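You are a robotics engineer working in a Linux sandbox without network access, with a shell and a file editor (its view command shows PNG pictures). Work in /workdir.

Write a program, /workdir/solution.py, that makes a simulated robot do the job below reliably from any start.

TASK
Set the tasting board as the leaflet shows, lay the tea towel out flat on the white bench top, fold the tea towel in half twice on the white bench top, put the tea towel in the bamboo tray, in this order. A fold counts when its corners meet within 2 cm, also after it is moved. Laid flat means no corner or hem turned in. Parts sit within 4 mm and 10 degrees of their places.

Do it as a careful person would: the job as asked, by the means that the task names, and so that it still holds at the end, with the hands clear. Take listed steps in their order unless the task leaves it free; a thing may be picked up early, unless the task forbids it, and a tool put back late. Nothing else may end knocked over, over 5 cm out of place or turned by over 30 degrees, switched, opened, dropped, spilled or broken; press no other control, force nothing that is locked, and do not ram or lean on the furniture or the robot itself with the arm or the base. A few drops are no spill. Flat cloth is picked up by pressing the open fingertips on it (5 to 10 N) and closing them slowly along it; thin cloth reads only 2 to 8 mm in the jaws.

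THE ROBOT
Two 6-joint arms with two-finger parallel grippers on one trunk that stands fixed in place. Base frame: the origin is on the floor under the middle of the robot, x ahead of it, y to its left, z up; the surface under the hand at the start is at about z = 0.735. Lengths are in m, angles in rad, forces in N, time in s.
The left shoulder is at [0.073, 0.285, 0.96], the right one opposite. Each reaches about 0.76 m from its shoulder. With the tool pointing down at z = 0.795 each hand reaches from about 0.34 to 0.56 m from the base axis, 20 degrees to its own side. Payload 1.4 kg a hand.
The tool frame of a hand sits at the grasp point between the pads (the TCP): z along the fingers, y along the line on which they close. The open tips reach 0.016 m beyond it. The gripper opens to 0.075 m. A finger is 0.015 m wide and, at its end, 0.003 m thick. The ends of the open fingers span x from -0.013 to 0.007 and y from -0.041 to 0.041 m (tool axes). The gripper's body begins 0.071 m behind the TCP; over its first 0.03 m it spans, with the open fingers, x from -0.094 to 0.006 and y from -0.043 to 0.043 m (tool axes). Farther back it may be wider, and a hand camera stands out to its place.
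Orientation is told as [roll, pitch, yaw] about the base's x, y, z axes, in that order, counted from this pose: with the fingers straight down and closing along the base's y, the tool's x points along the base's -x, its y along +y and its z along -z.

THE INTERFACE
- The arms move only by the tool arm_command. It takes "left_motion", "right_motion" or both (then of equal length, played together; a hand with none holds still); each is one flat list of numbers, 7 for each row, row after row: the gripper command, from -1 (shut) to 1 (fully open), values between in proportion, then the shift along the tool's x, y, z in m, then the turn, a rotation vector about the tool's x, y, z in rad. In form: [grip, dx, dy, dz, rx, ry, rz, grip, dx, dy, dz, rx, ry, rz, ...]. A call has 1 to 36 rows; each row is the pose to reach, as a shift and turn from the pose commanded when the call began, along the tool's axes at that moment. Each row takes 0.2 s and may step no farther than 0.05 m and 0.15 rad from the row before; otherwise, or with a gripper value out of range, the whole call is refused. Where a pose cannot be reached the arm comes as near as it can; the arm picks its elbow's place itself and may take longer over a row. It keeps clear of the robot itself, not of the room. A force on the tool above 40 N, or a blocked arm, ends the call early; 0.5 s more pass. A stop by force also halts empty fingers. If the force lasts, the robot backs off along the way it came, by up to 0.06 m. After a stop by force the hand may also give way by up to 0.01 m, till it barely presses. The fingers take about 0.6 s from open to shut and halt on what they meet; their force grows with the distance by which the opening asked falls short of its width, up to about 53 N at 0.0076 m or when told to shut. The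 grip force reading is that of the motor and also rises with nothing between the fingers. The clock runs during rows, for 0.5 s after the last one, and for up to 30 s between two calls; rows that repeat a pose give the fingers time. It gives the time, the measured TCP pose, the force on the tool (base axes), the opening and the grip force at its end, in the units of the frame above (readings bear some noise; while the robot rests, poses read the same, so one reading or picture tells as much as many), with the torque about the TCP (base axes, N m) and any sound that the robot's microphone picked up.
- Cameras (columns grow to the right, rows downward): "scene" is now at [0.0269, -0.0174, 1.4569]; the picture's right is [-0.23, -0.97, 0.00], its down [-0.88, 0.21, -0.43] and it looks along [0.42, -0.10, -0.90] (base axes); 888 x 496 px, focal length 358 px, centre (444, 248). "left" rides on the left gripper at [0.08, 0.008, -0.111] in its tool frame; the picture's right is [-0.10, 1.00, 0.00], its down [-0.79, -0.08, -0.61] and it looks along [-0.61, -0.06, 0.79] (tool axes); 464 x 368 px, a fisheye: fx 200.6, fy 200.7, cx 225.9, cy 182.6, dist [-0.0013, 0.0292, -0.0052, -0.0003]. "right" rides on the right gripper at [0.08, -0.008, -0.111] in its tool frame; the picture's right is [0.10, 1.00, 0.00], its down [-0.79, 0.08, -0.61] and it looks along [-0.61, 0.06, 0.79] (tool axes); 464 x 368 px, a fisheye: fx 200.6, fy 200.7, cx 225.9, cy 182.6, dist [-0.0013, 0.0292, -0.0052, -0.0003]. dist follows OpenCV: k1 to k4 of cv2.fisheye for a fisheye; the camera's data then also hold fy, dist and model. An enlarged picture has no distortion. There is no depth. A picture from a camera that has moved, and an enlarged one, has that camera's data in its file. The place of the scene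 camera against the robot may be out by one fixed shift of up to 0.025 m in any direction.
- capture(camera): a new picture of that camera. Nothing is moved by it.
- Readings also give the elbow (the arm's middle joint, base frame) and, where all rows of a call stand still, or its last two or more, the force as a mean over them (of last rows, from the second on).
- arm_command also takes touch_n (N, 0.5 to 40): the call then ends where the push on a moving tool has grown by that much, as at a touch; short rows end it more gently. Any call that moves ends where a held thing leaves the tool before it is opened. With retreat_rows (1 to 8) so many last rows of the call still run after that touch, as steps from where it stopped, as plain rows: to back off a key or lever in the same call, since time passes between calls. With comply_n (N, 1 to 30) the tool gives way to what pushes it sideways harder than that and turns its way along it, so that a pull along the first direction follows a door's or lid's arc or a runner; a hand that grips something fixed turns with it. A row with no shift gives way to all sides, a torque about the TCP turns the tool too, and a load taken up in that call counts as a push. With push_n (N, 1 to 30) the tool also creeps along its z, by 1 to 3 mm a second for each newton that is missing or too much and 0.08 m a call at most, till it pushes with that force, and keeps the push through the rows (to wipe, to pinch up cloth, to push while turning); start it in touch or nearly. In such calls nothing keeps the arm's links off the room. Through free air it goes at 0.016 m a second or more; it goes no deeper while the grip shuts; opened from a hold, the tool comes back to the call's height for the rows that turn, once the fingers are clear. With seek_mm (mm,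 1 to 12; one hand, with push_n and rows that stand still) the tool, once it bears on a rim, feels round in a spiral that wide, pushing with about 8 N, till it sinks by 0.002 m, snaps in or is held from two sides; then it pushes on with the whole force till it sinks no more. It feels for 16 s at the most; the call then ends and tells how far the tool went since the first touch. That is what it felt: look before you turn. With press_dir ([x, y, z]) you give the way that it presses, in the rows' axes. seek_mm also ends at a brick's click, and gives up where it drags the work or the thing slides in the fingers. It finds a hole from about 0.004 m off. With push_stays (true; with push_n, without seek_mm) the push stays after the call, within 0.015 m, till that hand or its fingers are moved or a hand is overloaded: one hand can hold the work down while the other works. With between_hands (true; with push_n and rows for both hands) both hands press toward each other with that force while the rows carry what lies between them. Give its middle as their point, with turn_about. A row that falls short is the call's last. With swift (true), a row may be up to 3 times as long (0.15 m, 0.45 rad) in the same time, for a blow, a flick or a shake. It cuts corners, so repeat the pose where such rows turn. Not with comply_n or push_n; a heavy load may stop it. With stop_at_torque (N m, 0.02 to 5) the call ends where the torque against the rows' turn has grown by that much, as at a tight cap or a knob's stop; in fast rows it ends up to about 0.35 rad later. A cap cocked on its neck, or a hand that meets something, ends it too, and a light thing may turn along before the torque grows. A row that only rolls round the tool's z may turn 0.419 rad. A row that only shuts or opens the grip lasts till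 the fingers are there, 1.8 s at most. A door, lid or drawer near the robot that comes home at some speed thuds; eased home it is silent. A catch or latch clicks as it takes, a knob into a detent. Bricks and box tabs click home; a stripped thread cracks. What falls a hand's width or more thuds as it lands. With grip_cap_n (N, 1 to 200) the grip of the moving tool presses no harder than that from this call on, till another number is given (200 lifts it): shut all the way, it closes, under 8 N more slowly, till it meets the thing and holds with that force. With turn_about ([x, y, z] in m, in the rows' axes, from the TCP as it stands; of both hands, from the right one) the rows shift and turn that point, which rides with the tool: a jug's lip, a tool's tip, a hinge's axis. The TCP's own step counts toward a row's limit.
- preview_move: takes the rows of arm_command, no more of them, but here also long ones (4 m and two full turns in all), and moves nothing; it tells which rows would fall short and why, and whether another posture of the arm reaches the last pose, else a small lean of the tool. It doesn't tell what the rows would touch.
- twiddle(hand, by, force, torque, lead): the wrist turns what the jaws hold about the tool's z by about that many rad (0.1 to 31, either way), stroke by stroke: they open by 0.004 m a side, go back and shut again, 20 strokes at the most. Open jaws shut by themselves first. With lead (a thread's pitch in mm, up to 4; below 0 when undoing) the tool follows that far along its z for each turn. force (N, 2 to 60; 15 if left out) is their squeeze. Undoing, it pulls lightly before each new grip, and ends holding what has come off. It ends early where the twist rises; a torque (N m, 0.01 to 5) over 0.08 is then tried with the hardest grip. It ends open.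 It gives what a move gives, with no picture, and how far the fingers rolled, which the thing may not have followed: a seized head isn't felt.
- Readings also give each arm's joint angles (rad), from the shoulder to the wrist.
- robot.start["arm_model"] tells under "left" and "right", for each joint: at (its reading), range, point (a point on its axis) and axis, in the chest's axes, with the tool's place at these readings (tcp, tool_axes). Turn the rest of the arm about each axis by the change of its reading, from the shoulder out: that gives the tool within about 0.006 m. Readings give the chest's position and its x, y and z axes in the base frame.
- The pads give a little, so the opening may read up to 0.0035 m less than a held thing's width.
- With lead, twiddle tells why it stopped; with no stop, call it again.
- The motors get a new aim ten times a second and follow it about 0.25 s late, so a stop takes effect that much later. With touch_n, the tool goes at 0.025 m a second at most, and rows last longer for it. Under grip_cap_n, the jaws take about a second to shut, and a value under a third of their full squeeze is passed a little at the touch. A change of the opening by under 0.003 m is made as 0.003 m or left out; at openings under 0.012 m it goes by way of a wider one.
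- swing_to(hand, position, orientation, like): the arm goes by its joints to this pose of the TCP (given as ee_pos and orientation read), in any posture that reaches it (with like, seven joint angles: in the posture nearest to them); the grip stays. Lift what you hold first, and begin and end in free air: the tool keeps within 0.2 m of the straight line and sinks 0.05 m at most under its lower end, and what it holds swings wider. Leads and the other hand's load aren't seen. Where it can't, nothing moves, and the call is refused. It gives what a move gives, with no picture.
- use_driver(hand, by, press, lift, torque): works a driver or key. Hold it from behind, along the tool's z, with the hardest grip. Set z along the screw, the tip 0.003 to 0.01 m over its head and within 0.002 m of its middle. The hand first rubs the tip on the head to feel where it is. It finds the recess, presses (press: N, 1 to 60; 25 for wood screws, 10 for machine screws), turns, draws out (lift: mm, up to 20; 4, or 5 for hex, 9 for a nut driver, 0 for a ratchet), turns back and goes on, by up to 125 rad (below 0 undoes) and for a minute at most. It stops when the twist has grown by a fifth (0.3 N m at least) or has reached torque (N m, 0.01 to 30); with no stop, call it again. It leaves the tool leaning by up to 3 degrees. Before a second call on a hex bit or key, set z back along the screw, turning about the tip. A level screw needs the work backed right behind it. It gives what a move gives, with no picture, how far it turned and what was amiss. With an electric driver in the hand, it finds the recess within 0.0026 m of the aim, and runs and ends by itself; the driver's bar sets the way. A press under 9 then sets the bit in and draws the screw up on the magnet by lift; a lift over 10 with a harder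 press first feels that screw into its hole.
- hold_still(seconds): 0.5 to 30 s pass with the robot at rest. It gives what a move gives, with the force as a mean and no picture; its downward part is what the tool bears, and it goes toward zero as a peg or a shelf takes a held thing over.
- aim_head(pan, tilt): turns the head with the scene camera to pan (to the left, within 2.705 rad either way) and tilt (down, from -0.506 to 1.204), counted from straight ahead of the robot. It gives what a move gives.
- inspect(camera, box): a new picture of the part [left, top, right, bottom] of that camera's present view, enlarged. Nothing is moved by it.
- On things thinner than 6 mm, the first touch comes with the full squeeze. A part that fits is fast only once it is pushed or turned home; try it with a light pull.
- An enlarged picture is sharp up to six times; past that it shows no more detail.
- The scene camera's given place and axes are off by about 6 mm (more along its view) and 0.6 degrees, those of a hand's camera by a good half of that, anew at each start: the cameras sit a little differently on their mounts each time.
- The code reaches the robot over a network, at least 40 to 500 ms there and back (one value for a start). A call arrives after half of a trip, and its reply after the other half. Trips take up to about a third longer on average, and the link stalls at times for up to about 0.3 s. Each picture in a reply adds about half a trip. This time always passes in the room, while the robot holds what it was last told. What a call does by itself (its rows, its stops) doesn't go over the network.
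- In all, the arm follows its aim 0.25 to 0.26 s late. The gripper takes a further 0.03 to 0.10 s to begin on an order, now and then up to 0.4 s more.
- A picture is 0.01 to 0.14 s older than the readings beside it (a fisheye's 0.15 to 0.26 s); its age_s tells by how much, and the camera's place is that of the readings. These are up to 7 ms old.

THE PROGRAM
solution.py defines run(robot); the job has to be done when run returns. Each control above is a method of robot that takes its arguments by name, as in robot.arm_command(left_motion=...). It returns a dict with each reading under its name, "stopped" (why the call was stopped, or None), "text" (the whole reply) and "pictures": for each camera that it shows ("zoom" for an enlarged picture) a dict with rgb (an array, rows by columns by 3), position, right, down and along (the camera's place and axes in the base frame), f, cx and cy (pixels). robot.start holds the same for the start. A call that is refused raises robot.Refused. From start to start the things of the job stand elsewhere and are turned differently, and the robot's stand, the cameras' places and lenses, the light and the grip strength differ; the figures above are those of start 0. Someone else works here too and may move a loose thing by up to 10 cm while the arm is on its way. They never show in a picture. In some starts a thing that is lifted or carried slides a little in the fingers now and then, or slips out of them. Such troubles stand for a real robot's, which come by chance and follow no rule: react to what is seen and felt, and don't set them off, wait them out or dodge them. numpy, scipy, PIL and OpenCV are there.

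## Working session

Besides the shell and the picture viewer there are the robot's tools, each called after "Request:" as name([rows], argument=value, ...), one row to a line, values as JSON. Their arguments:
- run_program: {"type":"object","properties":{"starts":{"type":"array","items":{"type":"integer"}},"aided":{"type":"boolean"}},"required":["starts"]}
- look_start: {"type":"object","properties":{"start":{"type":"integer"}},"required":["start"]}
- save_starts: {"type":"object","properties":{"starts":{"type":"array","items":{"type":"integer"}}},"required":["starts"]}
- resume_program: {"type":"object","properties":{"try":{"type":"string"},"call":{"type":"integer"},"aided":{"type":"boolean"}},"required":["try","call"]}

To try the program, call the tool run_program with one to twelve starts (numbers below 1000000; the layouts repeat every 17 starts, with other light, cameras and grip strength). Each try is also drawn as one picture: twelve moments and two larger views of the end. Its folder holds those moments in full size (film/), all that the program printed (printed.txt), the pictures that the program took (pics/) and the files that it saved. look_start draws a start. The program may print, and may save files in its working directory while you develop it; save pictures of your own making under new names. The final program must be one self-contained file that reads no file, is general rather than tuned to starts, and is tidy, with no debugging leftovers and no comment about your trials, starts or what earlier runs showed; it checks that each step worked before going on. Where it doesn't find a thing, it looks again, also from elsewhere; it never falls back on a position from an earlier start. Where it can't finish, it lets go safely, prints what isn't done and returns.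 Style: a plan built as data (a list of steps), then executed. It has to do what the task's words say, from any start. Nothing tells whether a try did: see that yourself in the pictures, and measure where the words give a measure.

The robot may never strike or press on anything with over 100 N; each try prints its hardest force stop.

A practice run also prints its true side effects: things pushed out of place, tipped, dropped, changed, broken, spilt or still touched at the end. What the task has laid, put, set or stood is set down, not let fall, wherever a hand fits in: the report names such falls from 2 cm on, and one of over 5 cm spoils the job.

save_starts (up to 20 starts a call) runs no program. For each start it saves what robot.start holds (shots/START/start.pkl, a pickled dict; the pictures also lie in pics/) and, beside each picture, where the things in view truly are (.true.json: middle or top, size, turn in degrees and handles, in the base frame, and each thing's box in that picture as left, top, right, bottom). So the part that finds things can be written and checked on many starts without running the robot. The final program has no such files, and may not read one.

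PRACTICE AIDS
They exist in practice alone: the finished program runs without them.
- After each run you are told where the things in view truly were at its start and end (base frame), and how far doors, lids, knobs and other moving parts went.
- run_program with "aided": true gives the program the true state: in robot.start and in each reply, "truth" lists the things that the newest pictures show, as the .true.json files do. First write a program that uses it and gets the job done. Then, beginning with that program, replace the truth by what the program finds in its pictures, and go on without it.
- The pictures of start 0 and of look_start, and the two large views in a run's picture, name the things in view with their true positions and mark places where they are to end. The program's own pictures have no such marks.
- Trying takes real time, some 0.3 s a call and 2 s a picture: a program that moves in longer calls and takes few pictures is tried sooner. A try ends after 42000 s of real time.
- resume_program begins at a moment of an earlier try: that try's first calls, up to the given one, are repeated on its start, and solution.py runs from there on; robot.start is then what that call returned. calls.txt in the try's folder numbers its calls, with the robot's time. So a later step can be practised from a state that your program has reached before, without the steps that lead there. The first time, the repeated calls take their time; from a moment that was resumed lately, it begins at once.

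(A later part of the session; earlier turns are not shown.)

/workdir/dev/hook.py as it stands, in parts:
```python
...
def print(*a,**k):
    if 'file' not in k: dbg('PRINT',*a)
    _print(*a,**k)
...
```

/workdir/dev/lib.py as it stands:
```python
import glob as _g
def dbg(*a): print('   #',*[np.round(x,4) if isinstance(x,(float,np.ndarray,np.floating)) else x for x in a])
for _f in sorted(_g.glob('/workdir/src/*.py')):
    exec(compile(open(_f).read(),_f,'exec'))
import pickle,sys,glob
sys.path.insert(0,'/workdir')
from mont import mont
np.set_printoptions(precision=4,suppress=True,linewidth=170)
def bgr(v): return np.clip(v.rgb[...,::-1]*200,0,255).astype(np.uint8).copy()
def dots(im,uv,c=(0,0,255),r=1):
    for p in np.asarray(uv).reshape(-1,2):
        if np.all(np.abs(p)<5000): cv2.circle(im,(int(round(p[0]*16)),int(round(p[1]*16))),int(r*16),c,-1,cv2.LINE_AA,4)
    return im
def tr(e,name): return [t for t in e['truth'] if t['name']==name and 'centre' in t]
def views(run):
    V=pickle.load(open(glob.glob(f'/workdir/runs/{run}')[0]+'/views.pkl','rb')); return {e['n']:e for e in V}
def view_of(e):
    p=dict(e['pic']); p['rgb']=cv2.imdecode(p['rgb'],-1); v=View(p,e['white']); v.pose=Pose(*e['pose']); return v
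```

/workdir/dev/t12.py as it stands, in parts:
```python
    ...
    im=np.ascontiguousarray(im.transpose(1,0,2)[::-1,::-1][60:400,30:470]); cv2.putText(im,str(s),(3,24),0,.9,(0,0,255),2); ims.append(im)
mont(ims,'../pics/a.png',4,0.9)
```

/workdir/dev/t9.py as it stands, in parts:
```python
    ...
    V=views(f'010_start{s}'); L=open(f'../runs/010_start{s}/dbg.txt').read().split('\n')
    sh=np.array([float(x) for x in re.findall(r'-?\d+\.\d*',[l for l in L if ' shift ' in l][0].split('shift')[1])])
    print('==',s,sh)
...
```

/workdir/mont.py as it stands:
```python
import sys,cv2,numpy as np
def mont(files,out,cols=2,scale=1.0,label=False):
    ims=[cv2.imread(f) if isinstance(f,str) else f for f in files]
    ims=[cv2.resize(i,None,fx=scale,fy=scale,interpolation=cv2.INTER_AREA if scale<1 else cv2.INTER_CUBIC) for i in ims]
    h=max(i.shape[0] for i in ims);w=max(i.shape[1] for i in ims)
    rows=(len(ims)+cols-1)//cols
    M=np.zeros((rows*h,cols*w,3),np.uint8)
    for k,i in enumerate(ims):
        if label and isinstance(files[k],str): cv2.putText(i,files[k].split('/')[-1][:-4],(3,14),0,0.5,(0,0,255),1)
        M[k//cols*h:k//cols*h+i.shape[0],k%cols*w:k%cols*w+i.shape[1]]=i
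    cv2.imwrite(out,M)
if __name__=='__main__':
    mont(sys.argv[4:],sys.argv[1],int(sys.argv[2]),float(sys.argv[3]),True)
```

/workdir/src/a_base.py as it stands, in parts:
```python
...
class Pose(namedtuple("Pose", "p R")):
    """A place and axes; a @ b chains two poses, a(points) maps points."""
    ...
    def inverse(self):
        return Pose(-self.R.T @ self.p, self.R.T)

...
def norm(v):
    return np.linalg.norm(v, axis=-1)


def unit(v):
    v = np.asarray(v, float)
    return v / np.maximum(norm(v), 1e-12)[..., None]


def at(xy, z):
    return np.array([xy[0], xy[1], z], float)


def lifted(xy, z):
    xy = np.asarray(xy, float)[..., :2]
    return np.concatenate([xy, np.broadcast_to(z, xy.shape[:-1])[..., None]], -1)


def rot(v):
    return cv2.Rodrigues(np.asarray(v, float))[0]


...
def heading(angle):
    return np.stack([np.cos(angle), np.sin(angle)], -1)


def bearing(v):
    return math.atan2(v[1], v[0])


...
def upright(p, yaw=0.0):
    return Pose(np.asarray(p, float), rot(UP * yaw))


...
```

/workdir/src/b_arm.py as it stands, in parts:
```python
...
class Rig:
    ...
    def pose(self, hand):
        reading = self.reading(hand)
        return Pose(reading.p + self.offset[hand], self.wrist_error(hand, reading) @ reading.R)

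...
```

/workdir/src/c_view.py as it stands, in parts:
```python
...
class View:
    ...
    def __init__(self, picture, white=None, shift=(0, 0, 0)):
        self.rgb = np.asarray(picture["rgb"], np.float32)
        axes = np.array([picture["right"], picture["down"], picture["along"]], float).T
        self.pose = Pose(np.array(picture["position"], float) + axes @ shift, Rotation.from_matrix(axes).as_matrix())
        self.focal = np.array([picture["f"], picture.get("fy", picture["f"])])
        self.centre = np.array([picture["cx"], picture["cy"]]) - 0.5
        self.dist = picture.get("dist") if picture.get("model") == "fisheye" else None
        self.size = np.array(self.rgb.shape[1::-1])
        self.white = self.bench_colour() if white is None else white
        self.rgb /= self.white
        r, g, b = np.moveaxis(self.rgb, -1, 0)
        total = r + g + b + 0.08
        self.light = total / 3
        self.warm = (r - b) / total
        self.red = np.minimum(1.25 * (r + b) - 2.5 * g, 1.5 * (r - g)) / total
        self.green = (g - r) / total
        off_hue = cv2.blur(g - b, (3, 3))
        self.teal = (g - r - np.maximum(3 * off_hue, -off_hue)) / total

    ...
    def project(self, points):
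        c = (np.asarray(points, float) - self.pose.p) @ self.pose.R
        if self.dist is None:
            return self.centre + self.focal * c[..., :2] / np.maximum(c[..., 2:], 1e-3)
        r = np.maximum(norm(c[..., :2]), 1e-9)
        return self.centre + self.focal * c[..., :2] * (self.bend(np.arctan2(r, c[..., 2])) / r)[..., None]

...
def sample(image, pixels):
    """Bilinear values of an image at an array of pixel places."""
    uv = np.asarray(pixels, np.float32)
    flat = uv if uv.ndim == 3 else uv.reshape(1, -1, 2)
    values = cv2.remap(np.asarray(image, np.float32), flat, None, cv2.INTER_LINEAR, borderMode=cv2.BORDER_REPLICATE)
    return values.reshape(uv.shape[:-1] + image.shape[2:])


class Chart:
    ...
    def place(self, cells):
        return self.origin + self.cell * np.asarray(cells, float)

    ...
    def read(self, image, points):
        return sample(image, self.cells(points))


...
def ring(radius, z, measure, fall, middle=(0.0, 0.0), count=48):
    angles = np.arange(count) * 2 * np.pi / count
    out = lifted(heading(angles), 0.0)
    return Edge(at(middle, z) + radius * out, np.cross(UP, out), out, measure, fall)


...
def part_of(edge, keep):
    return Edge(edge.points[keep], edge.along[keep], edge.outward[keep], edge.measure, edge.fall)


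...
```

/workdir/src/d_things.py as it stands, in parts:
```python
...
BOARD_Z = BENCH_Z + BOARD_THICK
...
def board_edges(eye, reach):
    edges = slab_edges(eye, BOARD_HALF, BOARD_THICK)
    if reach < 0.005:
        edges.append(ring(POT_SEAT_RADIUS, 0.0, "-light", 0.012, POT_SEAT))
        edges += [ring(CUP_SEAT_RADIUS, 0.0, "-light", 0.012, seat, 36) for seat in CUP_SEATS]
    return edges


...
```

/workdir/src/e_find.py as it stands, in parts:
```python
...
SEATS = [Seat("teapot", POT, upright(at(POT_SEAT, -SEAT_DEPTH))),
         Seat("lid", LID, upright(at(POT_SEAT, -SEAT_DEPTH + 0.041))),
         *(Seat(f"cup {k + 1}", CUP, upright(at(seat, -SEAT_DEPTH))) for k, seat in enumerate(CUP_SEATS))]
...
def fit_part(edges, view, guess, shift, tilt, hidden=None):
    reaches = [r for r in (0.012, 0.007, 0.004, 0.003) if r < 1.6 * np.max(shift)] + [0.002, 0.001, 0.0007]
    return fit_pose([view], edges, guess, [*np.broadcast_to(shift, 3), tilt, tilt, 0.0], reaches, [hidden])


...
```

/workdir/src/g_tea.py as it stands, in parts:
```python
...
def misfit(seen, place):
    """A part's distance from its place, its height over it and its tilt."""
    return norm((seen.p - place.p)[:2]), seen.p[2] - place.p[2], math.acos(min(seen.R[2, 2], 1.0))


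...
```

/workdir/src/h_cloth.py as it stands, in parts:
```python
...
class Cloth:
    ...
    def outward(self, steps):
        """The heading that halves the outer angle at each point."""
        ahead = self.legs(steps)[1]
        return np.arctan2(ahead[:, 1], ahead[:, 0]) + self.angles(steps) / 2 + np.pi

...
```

```bash
cd /workdir/dev; cat > t14.py <<'E'
from lib import *
import re
for s in (2,3,4,5,9,16):
    V=views(f'010_start{s}')
    for l in open(f'../runs/010_start{s}/dbg.txt'):
        if 'PLACED' in l:
            n=int(l.split()[0]); e=V[max(k for k in V if k<=n)]; b=tr(e,'tasting board')
            name=l.split('PLACED ')[1].split(' [')[0]; seat=[x for x in SEATS if x.name==name][0]
            if not b: print(s,l.strip()); continue
            b=b[0]; B=upright(at(b['centre'],BOARD_Z),np.radians(b['yaw']+0))
            nm={'c':'tasting cup','t':'clay teapot','l':'teapot lid'}[name[0]]
            best=min(((norm((B(seat.place.p)-np.array(t['centre']))[:2]),t) for t in tr(e,nm)),key=lambda x:x[0])
            print(s,n,name,l.split(name)[1].strip()[:34],'| true off',round(best[0]*1e3,1),'z',best[1]['foot_top_z'],'tilt',best[1]['tilt'])
E
python3 t14.py; for s in 4 9; do grep -h "seat \|PLACED\|STEP\|PRINT" ../runs/010_start$s/dbg.txt | sed -n '/cup 1/,/cup 2/p' | cut -c1-100 | head -24; done
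```

```text
2 71 teapot [-0.451 -0.045  0.352] 0.8423 0.63 | true off 2.4 z [0.745, 0.793] tilt 0
2 121 lid [-0.09   1.122  0.279] 0.3616 0.0 | true off 2.3 z [0.786, 0.813] tilt 0
2 182 cup 1 [ 0.225 -0.328 -1.956] 0.5376 0.0 | true off 1.0 z [0.745, 0.78] tilt 0
2 225 cup 2 [ 0.41  -0.862 -1.489] 0.1722 0.0 | true off 0.6 z [0.745, 0.78] tilt 0
2 279 cup 3 [-0.771 -1.314 -2.061] 0.5471 0.0 | true off 1.5 z [0.745, 0.78] tilt 0
3 65 teapot [ 0.425 -0.479 -0.016] 0.5049 0.16 | true off 1.8 z [0.745, 0.793] tilt 0
3 109 lid [ 0.433 -0.22   0.043] 0.4212 0.0 | true off 0.7 z [0.786, 0.813] tilt 0
3 164 cup 1 [ 2.051 -2.172  4.284] 2.0039 0.0 | true off 0.3 z [0.745, 0.78] tilt 0
3 208 cup 1 [ 3.653 -2.811  4.086] 3.3837 0.0 | true off 0.7 z [0.745, 0.78] tilt 0
3 271 cup 1 [-0.171  0.118  2.241] 2.757 0.0 | true off 0.3 z [0.745, 0.78] tilt 0
3 321 cup 2 [ 0.3    1.435 -1.692] 0.5188 0.0 | true off 2.4 z [0.745, 0.78] tilt 0
4 104 teapot [ 0.447  0.39  -0.743] 0.1915 0.32 | true off 2.1 z [0.745, 0.793] tilt 0
4 164 lid [0.794 1.322 1.036] 0.4181 0.0 | true off 2.1 z [0.786, 0.813] tilt 0
4 215 cup 1 [ 0.976 -0.136  4.064] 2.0687 0.0 | true off 0.5 z [0.745, 0.78] tilt 0
4 318 cup 1 [-0.308  0.638 -0.942] 0.4167 0.0 | true off 1.5 z [0.745, 0.78] tilt 0
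4 367 cup 2 [ 0.621 -0.386 -1.577] 0.3667 0.0 | true off 1.2 z [0.745, 0.78] tilt 0
4 427 cup 3 [-4.792 -3.579  3.606] 4.7893 0.0 | true off 1.7 z [0.745, 0.78] tilt 0
4 592 cup 3 [-4.445 -2.885  3.617] 4.797 0.0 | true off 1.7 z [0.745, 0.78] tilt 0
5 68 teapot [ 0.143  0.763 -0.024] 0.6466 0.19 | true off 1.3 z [0.745, 0.793] tilt 0
5 116 lid [0.854 0.512 0.77 ] 0.2059 0.0 | true off 1.3 z [0.786, 0.813] tilt 0
5 197 cup 1 [ 1.401 -2.616  3.993] 1.045 0.0 | true off 1.1 z [0.745, 0.78] tilt 0
5 245 cup 2 [ 0.461 -1.889  3.081] 1.7431 0.0 | true off 0.7 z [0.745, 0.78] tilt 0
5 314 cup 2 [-0.644  0.771  3.616] 2.2436 0.0 | true off 1.6 z [0.745, 0.78] tilt 0
5 366 cup 2 [ 0.211 -2.39   3.942] 1.7309 0.0 | true off 1.6 z [0.745, 0.78] tilt 0
5 446 cup 3 [-0.069 -0.943  2.457] 0.9765 0.0 | true off 11.3 z [0.735, 0.801] tilt 78
9 110 teapot [ 0.82  0.1  -0.7 ] 0.2205 0.5045 | true off 3.0 z [0.745, 0.793] tilt 0
9 175 lid [ 0.838 -0.396  1.097] 0.3318 0.0 | true off 1.0 z [0.786, 0.813] tilt 0
9 246 cup 1 [ 3.88  -1.492  4.596] 4.6277 0.0 | true off 1.7 z [0.745, 0.78] tilt 0
9 353 cup 1 [-0.326  0.41   2.417] 2.227 0.0 | true off 1.7 z [0.745, 0.78] tilt 0
9 419 cup 2 [ 0.369 -0.377 -1.07 ] 0.5035 0.0 | true off 1.1 z [0.745, 0.78] tilt 0
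9 477 cup 3 [ 0.896  1.145 -3.828] 1.1149 0.0 | true off 2.0 z [0.745, 0.78] tilt 0
16 145 teapot [-0.037 -0.28   0.051] 0.5899 0.23 | true off 1.5 z [0.745, 0.793] tilt 0
16 223 lid [ 0.626 -0.502  0.737] 0.4023 0.0 | true off 0.9 z [0.786, 0.813] tilt 0
16 297 cup 1 [ 0.494 -0.473 -0.94 ] 0.6012 0.0 | true off 1.5 z [0.745, 0.78] tilt 0
16 365 cup 2 [ 0.972  0.603 -1.145] 0.2844 0.0 | true off 0.8 z [0.745, 0.78] tilt 0
16 434 cup 3 [0.865 0.029 0.138] 1.5513 0.0 | true off 1.8 z [0.745, 0.78] tilt 0
 164  144.1 STEP put the cup 1 in its place
 203  176.9 seat False [ 2.332 -3.016 25.604] 3.236 0.007
 207  180.9 seat False [-0.537  0.452  6.431] 0.779 -0.0419
 210  184.3 seat True [ 0.483 -0.044  1.216] 0.4149 -0.0659
 215  188.3 PLACED cup 1 [ 0.976 -0.136  4.064] 2.0687 0.0
 215  188.3 PRINT put the cup 1 in its place: the cup doesn't sit right
 259  226.7 seat False [ 5.834 -1.366 24.332] 3.1068 0.2279
 263  230.6 seat False [ 0.322 -0.243  8.586] 0.7411 0.2074
 266  234.0 seat True [-0.559 -0.251  2.05 ] 0.7679 0.0636
 270  237.4 seat False [0.247 0.172 7.88 ] 0.6162 -0.0437
 273  240.8 seat True [ 0.43  -0.13   2.384] 0.625 -0.0213
 277  244.3 seat False [0.639 0.579 8.08 ] 0.4544 -0.4147
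 280  247.7 seat True [0.403 0.157 1.986] 0.3566 -0.446
 284  251.1 seat False [ 0.883 -0.413  8.678] 0.4428 0.3032
 287  254.5 seat True [ 0.458 -1.11   1.894] 0.2741 0.2765
 291  257.9 seat False [0.212 1.135 8.956] 1.6479 0.1238
 294  261.2 seat True [-2.607 -0.641  6.869] 1.0639 0.1469
 298  264.7 seat False [3.561 1.979 9.582] 2.4378 -0.1085
 302  268.5 seat False [ 1.984 -0.352  6.93 ] 1.3119 -0.0015
 306  272.3 seat False [2.518 0.587 6.045] 1.2203 -0.0881
 310  276.1 seat False [0.577 0.293 6.243] 2.253 -0.0997
 313  280.1 seat True [ 0.086  0.387 -0.157] 2.3115 -0.0727
 318  284.2 PLACED cup 1 [-0.308  0.638 -0.942] 0.4167 0.0
 318  284.2 STEP put the cup 2 in its place
 175  136.3 STEP put the cup 1 in its place
 223  172.0 seat False [ 0.741  4.579 27.6  ] 3.5521 -0.1629
 227  175.7 seat False [ 1.223 -0.422  9.985] 0.412 -0.0418
 231  179.4 seat False [ 0.016 -0.522  9.986] 0.1711 0.125
 234  182.7 seat True [-1.117 -0.612  6.021] 0.2626 0.1346
 238  186.1 seat False [ 0.971 -0.601  7.73 ] 0.1903 -0.1653
 241  189.4 seat True [ 0.754 -0.802  1.557] 0.1915 -0.1511
 246  193.9 PLACED cup 1 [ 3.88  -1.492  4.596] 4.6277 0.0
 246  193.9 PRINT put the cup 1 in its place: the cup doesn't sit right
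 270  198.9 PRINT put the cup 1 in its place: swing_to was refused: it found no way there; nothing m
 315  237.1 seat False [ 2.685 -2.955 25.233] 4.0595 0.1701
 319  240.8 seat False [ 0.594  0.164 10.863] 1.1507 0.1276
 322  244.1 seat True [ 1.419 -0.295  2.748] 1.1142 0.1029
 326  247.6 seat False [0.213 1.04  7.231] 1.4748 -0.1467
 329  250.9 seat True [0.394 0.73  7.311] 1.5808 -0.236
 333  254.5 seat False [-1.681  0.651  7.24 ] 0.4705 -0.0065
 337  258.2 seat False [-0.273 -2.354  7.516] 0.5728 -0.3983
 341  261.9 seat False [-1.046  1.686  7.886] 0.2714 0.2657
 345  265.6 seat False [ 1.516  0.592 10.224] 0.5521 0.013
 348  269.4 seat True [0.163 1.342 1.698] 0.1306 0.2407
 353  273.9 PLACED cup 1 [-0.326  0.41   2.417] 2.227 0.0
 353  273.9 STEP put the cup 2 in its place
```

```bash
cd /workdir/dev; cat > t14.py <<'E'
from lib import *
ims=[]
for s,n in ((3,164),(3,321),(4,215),(4,427),(5,245),(9,246),(9,477),(2,182)):
    V=views(f'010_start{s}'); e=V[n]; v=view_of(e); im=np.clip(v.rgb[...,::-1]*230,0,255).astype(np.uint8).copy()
    s_=min(400/im.shape[1],400/im.shape[0]); im=cv2.resize(im,None,fx=s_,fy=s_,interpolation=cv2.INTER_AREA)
    cv2.putText(im,f"{s} {n}",(3,14),0,.5,(0,0,255),1); ims.append(im)
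mont(ims,'../pics/a.png',4,1)
E
python3 t14.py
```

```text
(no output)
```

View /workdir/pics/a.png

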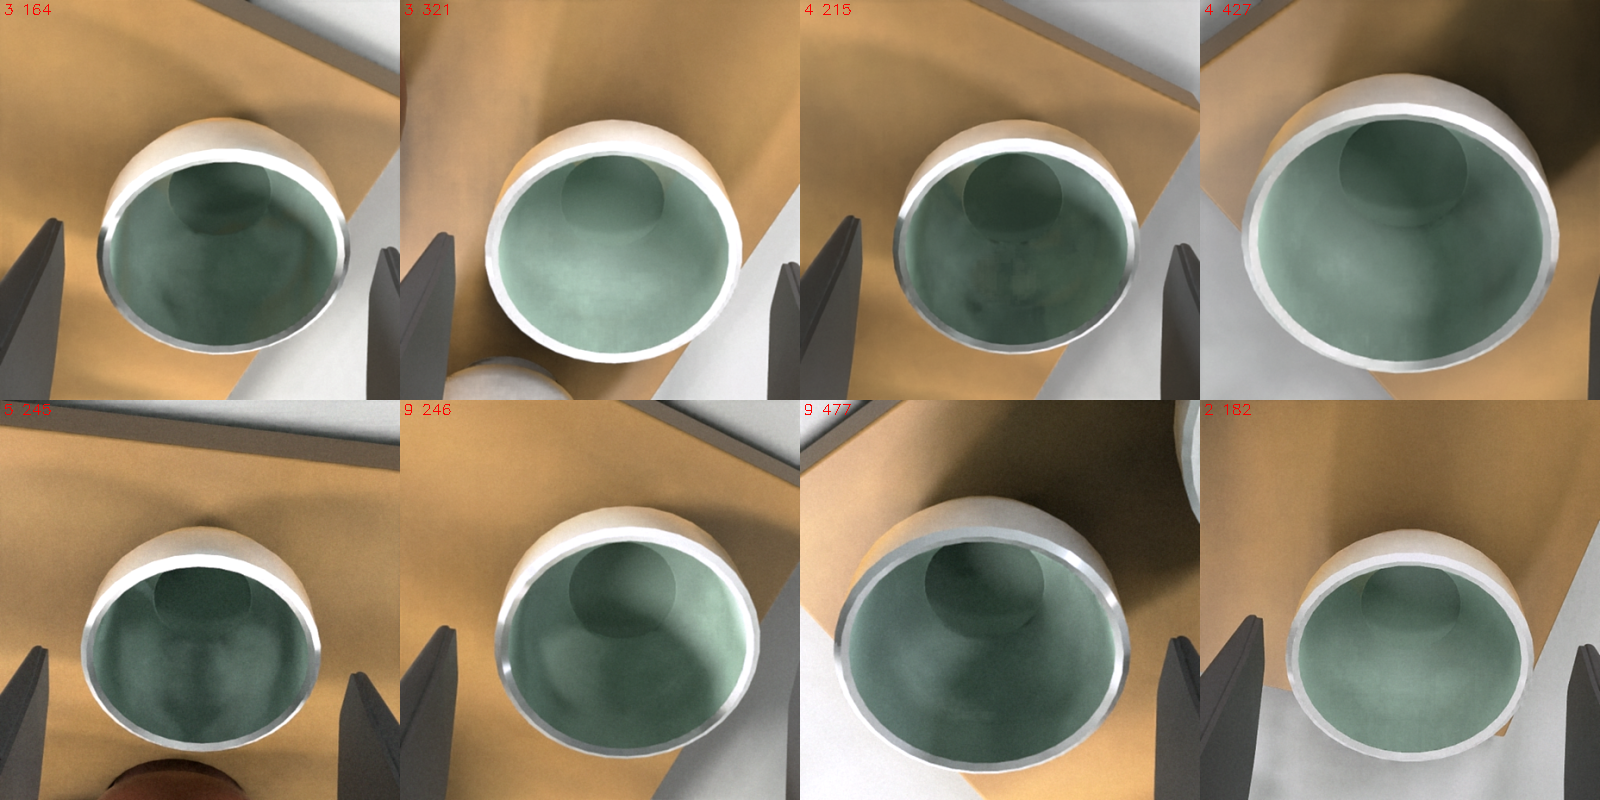

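```bash
cd /workdir/dev; cat > t14.py <<'E'
from lib import *
import re
def cases():
    for s in (2,3,4,5,9,16):
        V=views(f'010_start{s}'); board=None
        for l in open(f'../runs/010_start{s}/dbg.txt'):
            if ' survey ' in l:
                b=[float(x) for x in re.findall(r'-?\d+\.\d*',l.split('survey')[1])[:4]]; board=upright(b[:3],np.radians(b[3]))
            if 'PLACED cup' in l:
                n=int(l.split()[0]); name=l.split('PLACED ')[1].split(' [')[0]; seat=[x for x in SEATS if x.name==name][0]
                if (s,n)!=(5,446): yield s,n,view_of(V[n]),board@seat.place,V[n]
if __name__=='__main__':
    ims=[]
    for s,n,v,place,e in cases():
        if (s,n) not in ((3,164),(3,321),(4,215),(4,427),(5,245),(9,246),(9,477),(2,182)): continue
        f=fit_part(lambda eye,r:[ring(0.0225,0.035,'green',0.012,count=64)],v,place,[0.002,0.002,0.0001],0.001)
        A=np.linspace(0,2*np.pi,260)+bearing(v.pose.p-place.p); Rr=np.linspace(0.020,0.028,81)
        P=lifted(Rr[:,None,None]*heading(A)[None],0.035)+f.pose.p
        uv=v.project(P)
        row=[np.clip(sample(v.rgb,uv)[...,::-1]*230,0,255)]+[np.repeat(np.clip(x,0,255)[...,None],3,2) for x in (sample(v.green,uv)*1500+128,sample(v.warm,uv)*700+60)]
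        im=np.concatenate(row,1).astype(np.uint8).copy()
        for r in (22,23,24,25): im[(r-20)*10,::8]=(0,0,255)
        cv2.putText(im,f"{s} {n}",(3,12),0,.4,(0,255,255),1); ims.append(cv2.resize(im,None,fx=1,fy=2))
    mont(ims,'../pics/a.png',2,1)
E
python3 t14.py
```

```text
(no output)
```

View /workdir/pics/a.png

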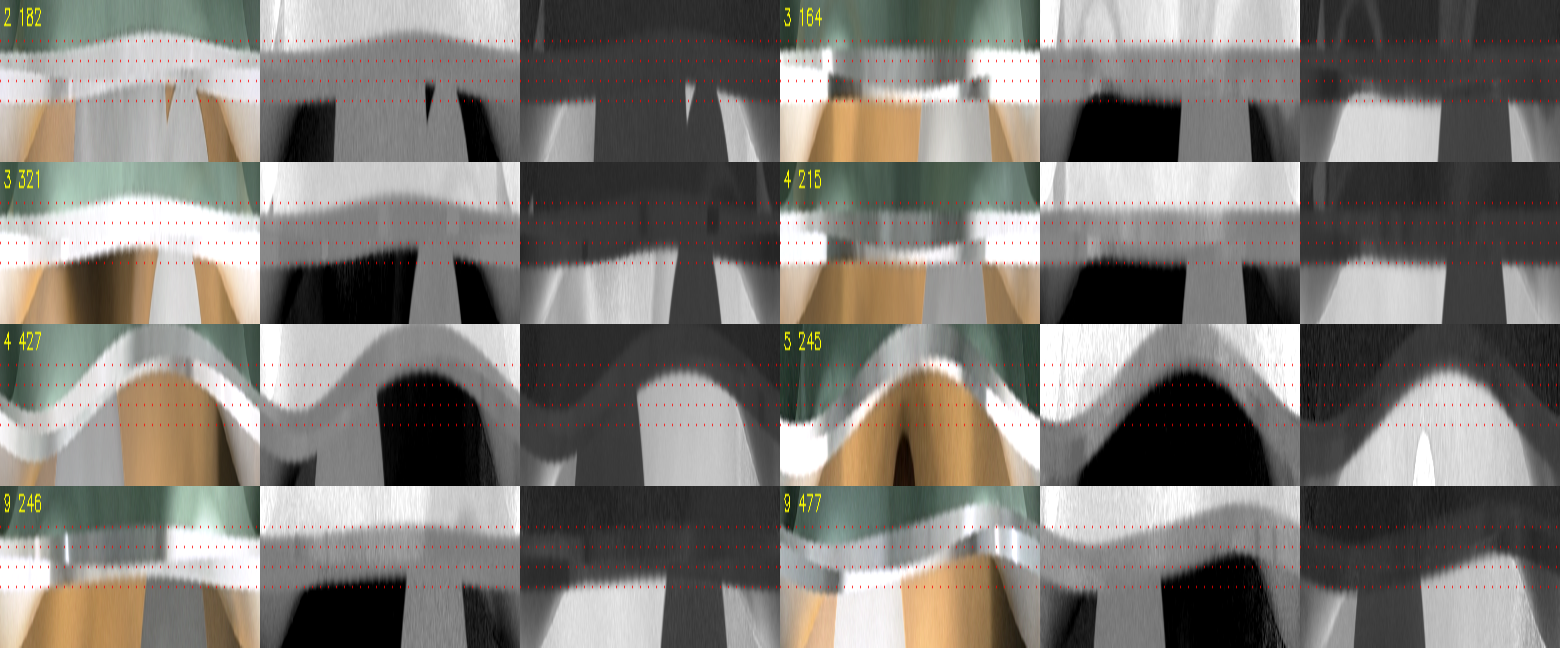

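```bash
cd /workdir/dev; cat > t15.py <<'E'
from t14 import *
ims=[]
for s,n,v,place,e in cases():
    if (s,n) not in ((3,164),(4,427),(5,245),(9,246)): continue
    V=views(f'010_start{s}'); e1=V[n-1]; w=view_of(e1); w.pose=Pose(v.pose.p,v.pose.R@(Pose(*e1['pose']).R.T@Pose(*e1['pose']).R)); 
    # same correction as the zoom got
    ch=Pose(*e['tools']['right'])@Pose(*e1['tools']['right']).inverse(); w.pose=ch@Pose(*e1['pose'])
    seat=min(SEATS[2:],key=lambda x:0); board=upright(place.p,place.yaw)
    for x in SEATS[2:]:
        B=place@x.place.inverse()
        if norm(B.p[:2]-np.array(tr(e,'tasting board')[0]['centre'][:2]))<0.03: board=B
    im=cv2.resize(np.clip(w.rgb[...,::-1]*230,0,255).astype(np.uint8),None,fx=2,fy=2,interpolation=cv2.INTER_CUBIC)
    for ed in board_edges(board.inverse()(w.pose.p),0.001): dots(im,w.project(board(ed.points))*2+.5,(0,0,255),1)
    dots(im,w.project(place(ring(0.0222,0.035,'',0).points))*2+.5,(255,0,0),1)
    print(s,n,[(t['centre'],t['tilt'],t['foot_top_z']) for t in tr(e,'tasting cup')],tr(e,'tasting board')[0]['centre'],board.p,[l.strip()[:110] for l in open(f'../runs/010_start{s}/dbg.txt') if l.split()[0] in(str(n-1),str(n))])
    ims.append(im[60:600,80:860])
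mont(ims,'../pics/a.png',2,1)
E
python3 t15.py
```

```text
Traceback (most recent call last):
  File "/workdir/dev/t15.py", line 15, in <module>
    print(s,n,[(t['centre'],t['tilt'],t['foot_top_z']) for t in tr(e,'tasting cup')],tr(e,'tasting board')[0]['centre'],board.p,[l.strip()[:110] for l in open(f'../runs/010_start{s}/dbg.txt') if l.split()[0] in(str(n-1),str(n))])
                                                                                                                                                                                                   ~~~~~~~~~^^^
IndexError: list index out of range
```

View /workdir/pics/a.png

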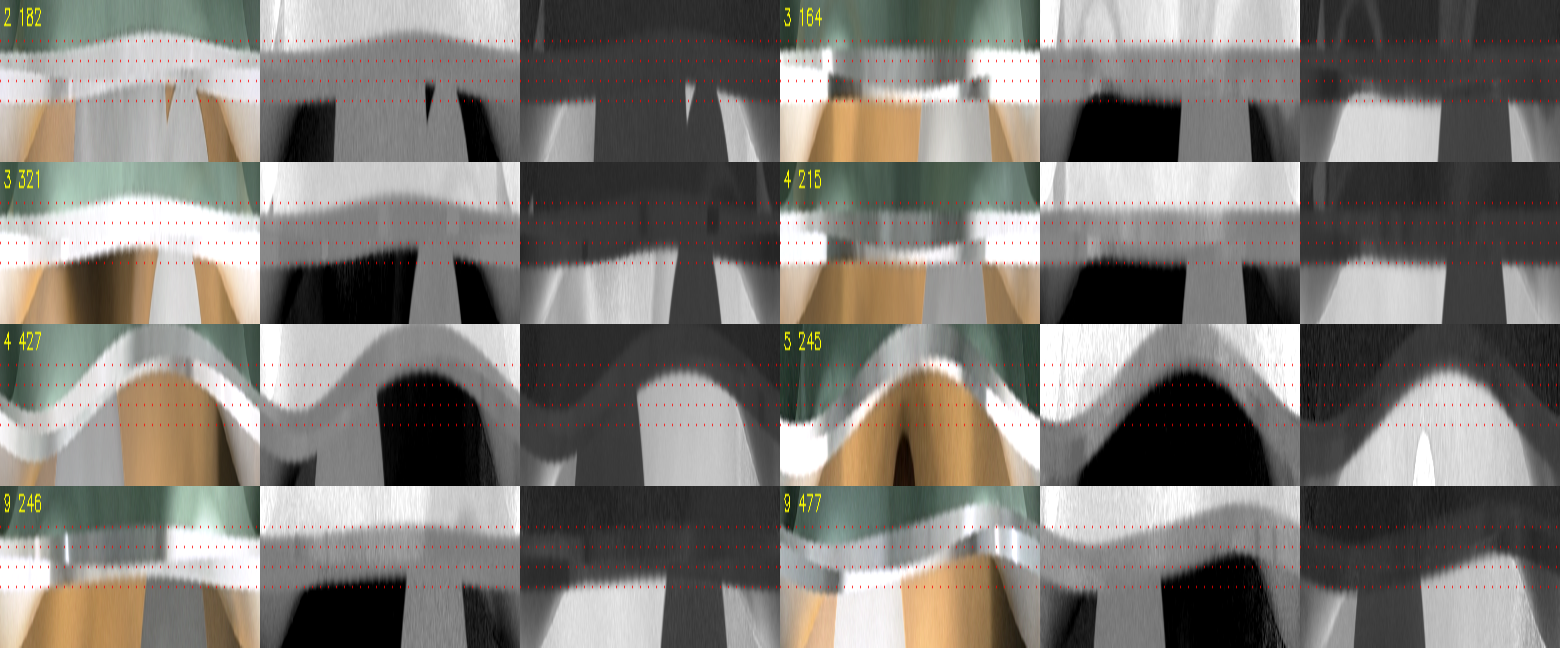

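```bash
cd /workdir/dev; sed -i 's/if l.split()\[0\] in(str(n-1),str(n))/if l.split()[:1] in([str(n-1)],[str(n)])/' t15.py; python3 t15.py
```

```text
3 164 [([0.524, -0.184, 0.762], 0, [0.745, 0.78]), ([0.313, -0.231, 0.752], 0, [0.735, 0.77]), ([0.338, -0.504, 0.752], 0, [0.735, 0.77])] [0.556, -0.256, 0.743] [ 0.565 -0.252  0.751] ['163  186.6 slab seen [0.545 0.159 1.038] [-0.031 -0.063  0.038] 0.975', '164  186.6 shares 0.7422 0.7734', '164  186.6 PLACED cup 1 [ 2.051 -2.172  4.284] 2.0039 0.0', "164  186.6 PRINT put the cup 1 in its place: the cup doesn't sit right"]
4 427 [([0.471, -0.297, 0.762], 0, [0.745, 0.78]), ([0.487, -0.231, 0.762], 0, [0.745, 0.78]), ([0.457, -0.361, 0.762], 0, [0.745, 0.78])] [0.51, -0.305, 0.743] [ 0.515 -0.313  0.751] ['426  386.2 slab seen [1.038 0.352 0.17 ] [-0.599  0.029  0.132] 0.9444', '427  386.2 shares 0.6406 0.7812', '427  386.2 PLACED cup 3 [-4.792 -3.579  3.606] 4.7893 0.0', "427  386.2 PRINT put the cup 3 in its place: the cup doesn't sit right"]
5 245 [([0.21, -0.14, 0.752], 0, [0.735, 0.77]), ([0.381, -0.417, 0.752], 0, [0.735, 0.77]), ([0.413, -0.218, 0.762], 0, [0.745, 0.78])] [0.454, -0.219, 0.743] [ 0.454 -0.228  0.751] ['244  216.2 slab seen [0.014 0.059 1.593] [-0.224 -0.049 -0.008] 0.9733', '245  216.2 shares 0.7969 0.7031', '245  216.2 PLACED cup 2 [ 0.461 -1.889  3.081] 1.7431 0.0', "245  216.2 PRINT put the cup 2 in its place: the cup doesn't sit right"]
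9 246 [([0.337, -0.575, 0.752], 0, [0.735, 0.77]), ([0.472, -0.348, 0.762], 0, [0.745, 0.78]), ([0.272, -0.455, 0.752], 0, [0.735, 0.77])] [0.511, -0.416, 0.743] [ 0.525 -0.412  0.751] ['245  193.9 slab seen [-1.11   0.183  1.447] [ 0.07   0.2   -0.021] 0.7688', '246  193.9 shares 0.5781 0.7734', '246  193.9 PLACED cup 1 [ 3.88  -1.492  4.596] 4.6277 0.0', "246  193.9 PRINT put the cup 1 in its place: the cup doesn't sit right"]
```

View /workdir/pics/a.png

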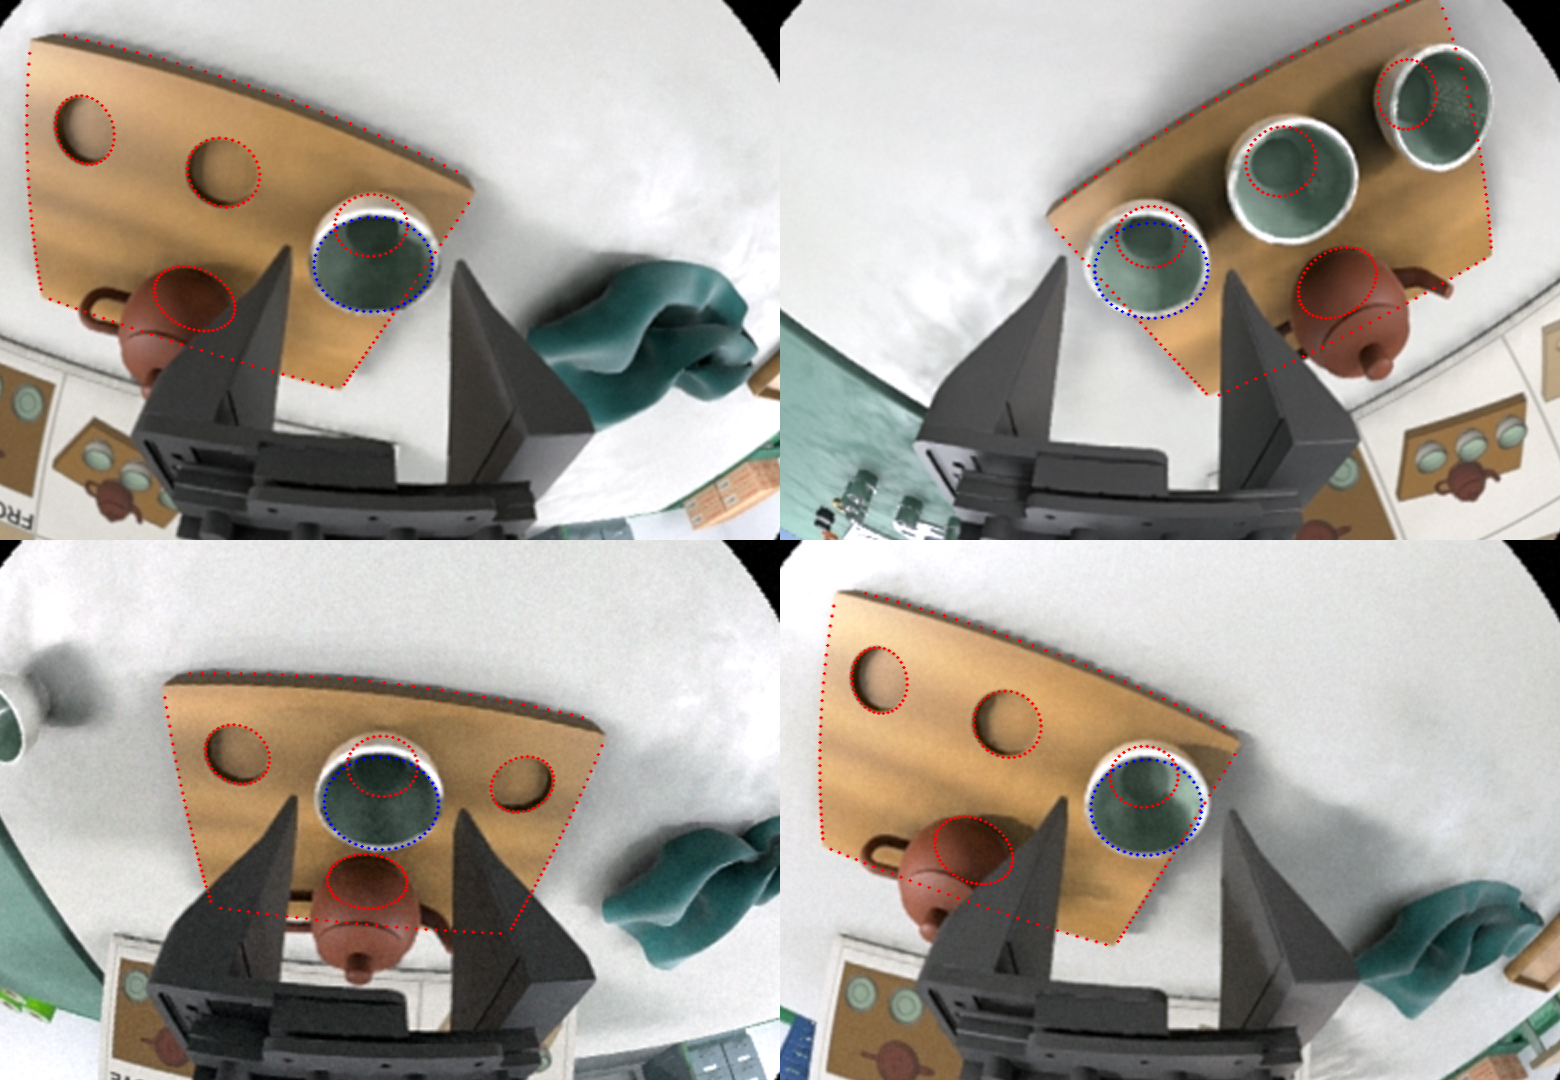

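```bash
cd /workdir/dev; cat > t15.py <<'E'
from t14 import *
C=list(cases()); rng=np.random.default_rng(0)
G=[Pose(p.p+rng.normal(0,0.001,3)+[0,0,.002],rot(rng.normal(0,.015,3)*[1,1,0])@p.R) for s,n,v,p,e in C]
def outer(eye):
    ed=ring(0.0248,0.0345,'-warm',0.04,count=64); return part_of(ed,ed.outward@at(unit(eye[:2]),0)<0.3)
models={'old':cup_edges,'green':lambda eye,r:[ring(0.0222,0.035,'green',0.012,count=64)],
 'green2':lambda eye,r:[ring(0.0222,0.035,'green',0.012,count=128)],
 'green+outer':lambda eye,r:[ring(0.0222,0.035,'green',0.012,count=96)]+([outer(eye)] if r<0.0025 else [])}
for name,m in models.items():
  for sl in ((0.0015,0.015),(0.005,0.1)):
    R=[]
    for (s,n,v,p,e),g in zip(C,G):
        f=fit_part(m,v,g,*sl); R.append([*misfit(f.pose,p),f.share])
    R=np.array(R)*[1e3,1e3,57.3,1]; print(name,sl,'mean',R.mean(0).round(2),'sd z',R[:,1].std().round(2),'max',R.max(0).round(1),'min',R.min(0).round(1))
    if name=='green2': print(R[:,:3].round(1).T)
E
python3 t15.py
```

```text
old (0.0015, 0.015) mean [1.04 1.56 1.55 0.52] sd z 1.21 max [1.9 3.2 3.2 0.9] min [ 0.1 -2.1  0.4  0.2]
old (0.005, 0.1) mean [4.36 4.56 3.42 0.75] sd z 2.72 max [ 7.5 10.1  5.3  1. ] min [ 0.6 -1.9  0.3  0.6]
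green (0.0015, 0.015) mean [1.08 1.98 1.14 0.52] sd z 1.33 max [2.4 5.4 3.  1. ] min [ 0.5 -0.6  0.2  0.2]
green (0.005, 0.1) mean [5.27 6.42 4.   0.8 ] sd z 3.63 max [10.6 13.4  5.7  1. ] min [ 1.4 -0.3  0.3  0.7]
green2 (0.0015, 0.015) mean [1.17 2.34 1.37 0.56] sd z 1.46 max [2.7 5.2 3.7 1. ] min [ 0.2 -0.6  0.2  0.2]
[[ 1.5  0.6  1.9  0.4  1.   2.7  0.7  0.2  1.1  0.8  1.8  1.   1.2  0.3  1.   1.3  1.5  2.4  1.8  0.7  1.   0.7  1.2]
 [-0.3  0.2 -0.6  3.3  1.6  4.6  3.   3.6  3.7  3.1  1.9  1.4  3.   1.   0.6  2.   3.4  5.2  2.6  2.1  3.3  3.1  1.9]
 [ 0.6  0.2  0.6  3.3  0.8  3.   2.   1.2  1.1  1.7  0.5  2.3  0.7  1.5  0.3  1.2  0.8  3.7  0.3  1.4  1.9  1.6  0.8]]
green2 (0.005, 0.1) mean [5.77 6.88 4.24 0.79] sd z 3.57 max [11.2 13.8  5.8  1. ] min [ 1.5 -0.3  0.6  0.7]
[[ 1.5  5.4  8.6  4.2  5.9  5.7  5.4  4.   4.1  4.   6.2  5.6  5.3 10.5  8.3 11.2  5.1  3.9  4.9  4.9 10.6  3.5  3.9]
 [-0.3  9.6  7.   5.4  5.2  6.2  5.3  6.5 11.5  4.7  4.9  4.9  6.3 11.8 13.8 13.6  5.8  5.7  5.8  4.2 13.4  3.7  3.4]
 [ 0.6  4.   4.3  3.7  3.6  3.8  5.2  4.4  5.2  4.8  5.   5.1  4.7  3.2  3.6  3.7  5.   5.1  3.9  4.9  3.5  4.4  5.8]]
green+outer (0.0015, 0.015) mean [1.17 2.08 1.27 0.46] sd z 1.45 max [3.  5.3 3.5 1. ] min [ 0.1 -0.4  0.3  0.1]
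green+outer (0.005, 0.1) mean [6.26 7.15 4.03 0.62] sd z 3.56 max [10.9 13.8  5.8  0.9] min [ 1.6 -0.2  0.2  0.5]
```

```bash
cd /workdir; python3 - <<'E'
s=open('src/c_view.py').read()
s=s.replace("        self.green = (g - r) / total\n","        self.green = (g - r) / total\n        self.glaze = np.maximum(self.green, 0)\n")
open('src/c_view.py','w').write(s)
E
cd dev; cat > t15.py <<'E'
from t14 import *
C=list(cases()); rng=np.random.default_rng(0)
G=[Pose(p.p+rng.normal(0,0.001,3)+[0,0,.002],rot(rng.normal(0,.015,3)*[1,1,0])@p.R) for s,n,v,p,e in C]
def outer(eye):
    ed=ring(0.0248,0.0345,'-warm',0.04,count=64); return part_of(ed,ed.outward@at(unit(eye[:2]),0)<0.3)
models={f'g{R}':(lambda eye,r,R=R:[ring(R,0.035,'glaze',0.012,count=96)]) for R in (0.0222,0.0224)}
models['g+outer']=lambda eye,r:[ring(0.0222,0.035,'glaze',0.012,count=96)]+([outer(eye)] if r<0.0025 else [])
for name,m in models.items():
  for sl in ((0.0015,0.015),(0.005,0.1)):
    R=[]
    for (s,n,v,p,e),g in zip(C,G):
        f=fit_part(m,v,g,*sl); R.append([*misfit(f.pose,p),f.share,(f.pose.p-p.p)[:2]@unit((v.pose.p-p.p)[:2]),f.pose.R[:2,2]@unit((v.pose.p-p.p)[:2])])
    R=np.array(R)*[1e3,1e3,57.3,1,1e3,57.3]; print(name,sl,'mean',R.mean(0).round(2),'sd z',R[:,1].std().round(2),'max',R.max(0).round(1),'min',R.min(0).round(1))
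E
python3 t15.py
```

```text
g0.0222 (0.0015, 0.015) mean [ 1.37  0.85  0.55  0.75  0.89 -0.12] sd z 1.09 max [2.7 3.3 1.9 1.  2.6 1.5] min [ 0.4 -0.9  0.1  0.  -1.1 -1.4]
g0.0222 (0.005, 0.1) mean [ 1.54  0.06  0.49  1.    1.19 -0.22] sd z 1.03 max [2.8 1.4 1.3 1.  2.8 0.3] min [ 0.5 -2.7  0.   1.  -0.8 -0.6]
g0.0224 (0.0015, 0.015) mean [ 1.13  0.07  0.66  0.73  0.43 -0.24] sd z 1.49 max [2.  3.4 2.8 1.  2.  1.5] min [ 0.5 -1.7  0.1  0.  -1.2 -2.4]
g0.0224 (0.005, 0.1) mean [ 1.18 -1.12  0.49  1.    0.44 -0.22] sd z 1.03 max [2.  0.1 1.3 1.  2.  0.3] min [ 0.2 -3.9  0.1  1.  -1.6 -0.6]
g+outer (0.0015, 0.015) mean [ 1.44  0.94  0.62  0.72  0.95 -0.07] sd z 0.99 max [2.6 3.2 2.  1.  2.6 1.5] min [ 0.5 -0.5  0.   0.  -1.3 -1.5]
g+outer (0.005, 0.1) mean [ 1.54  0.17  0.54  0.91  1.21 -0.18] sd z 1.04 max [2.9 1.5 1.5 1.  2.9 0.4] min [ 0.4 -2.6  0.   0.8 -0.9 -0.6]
```

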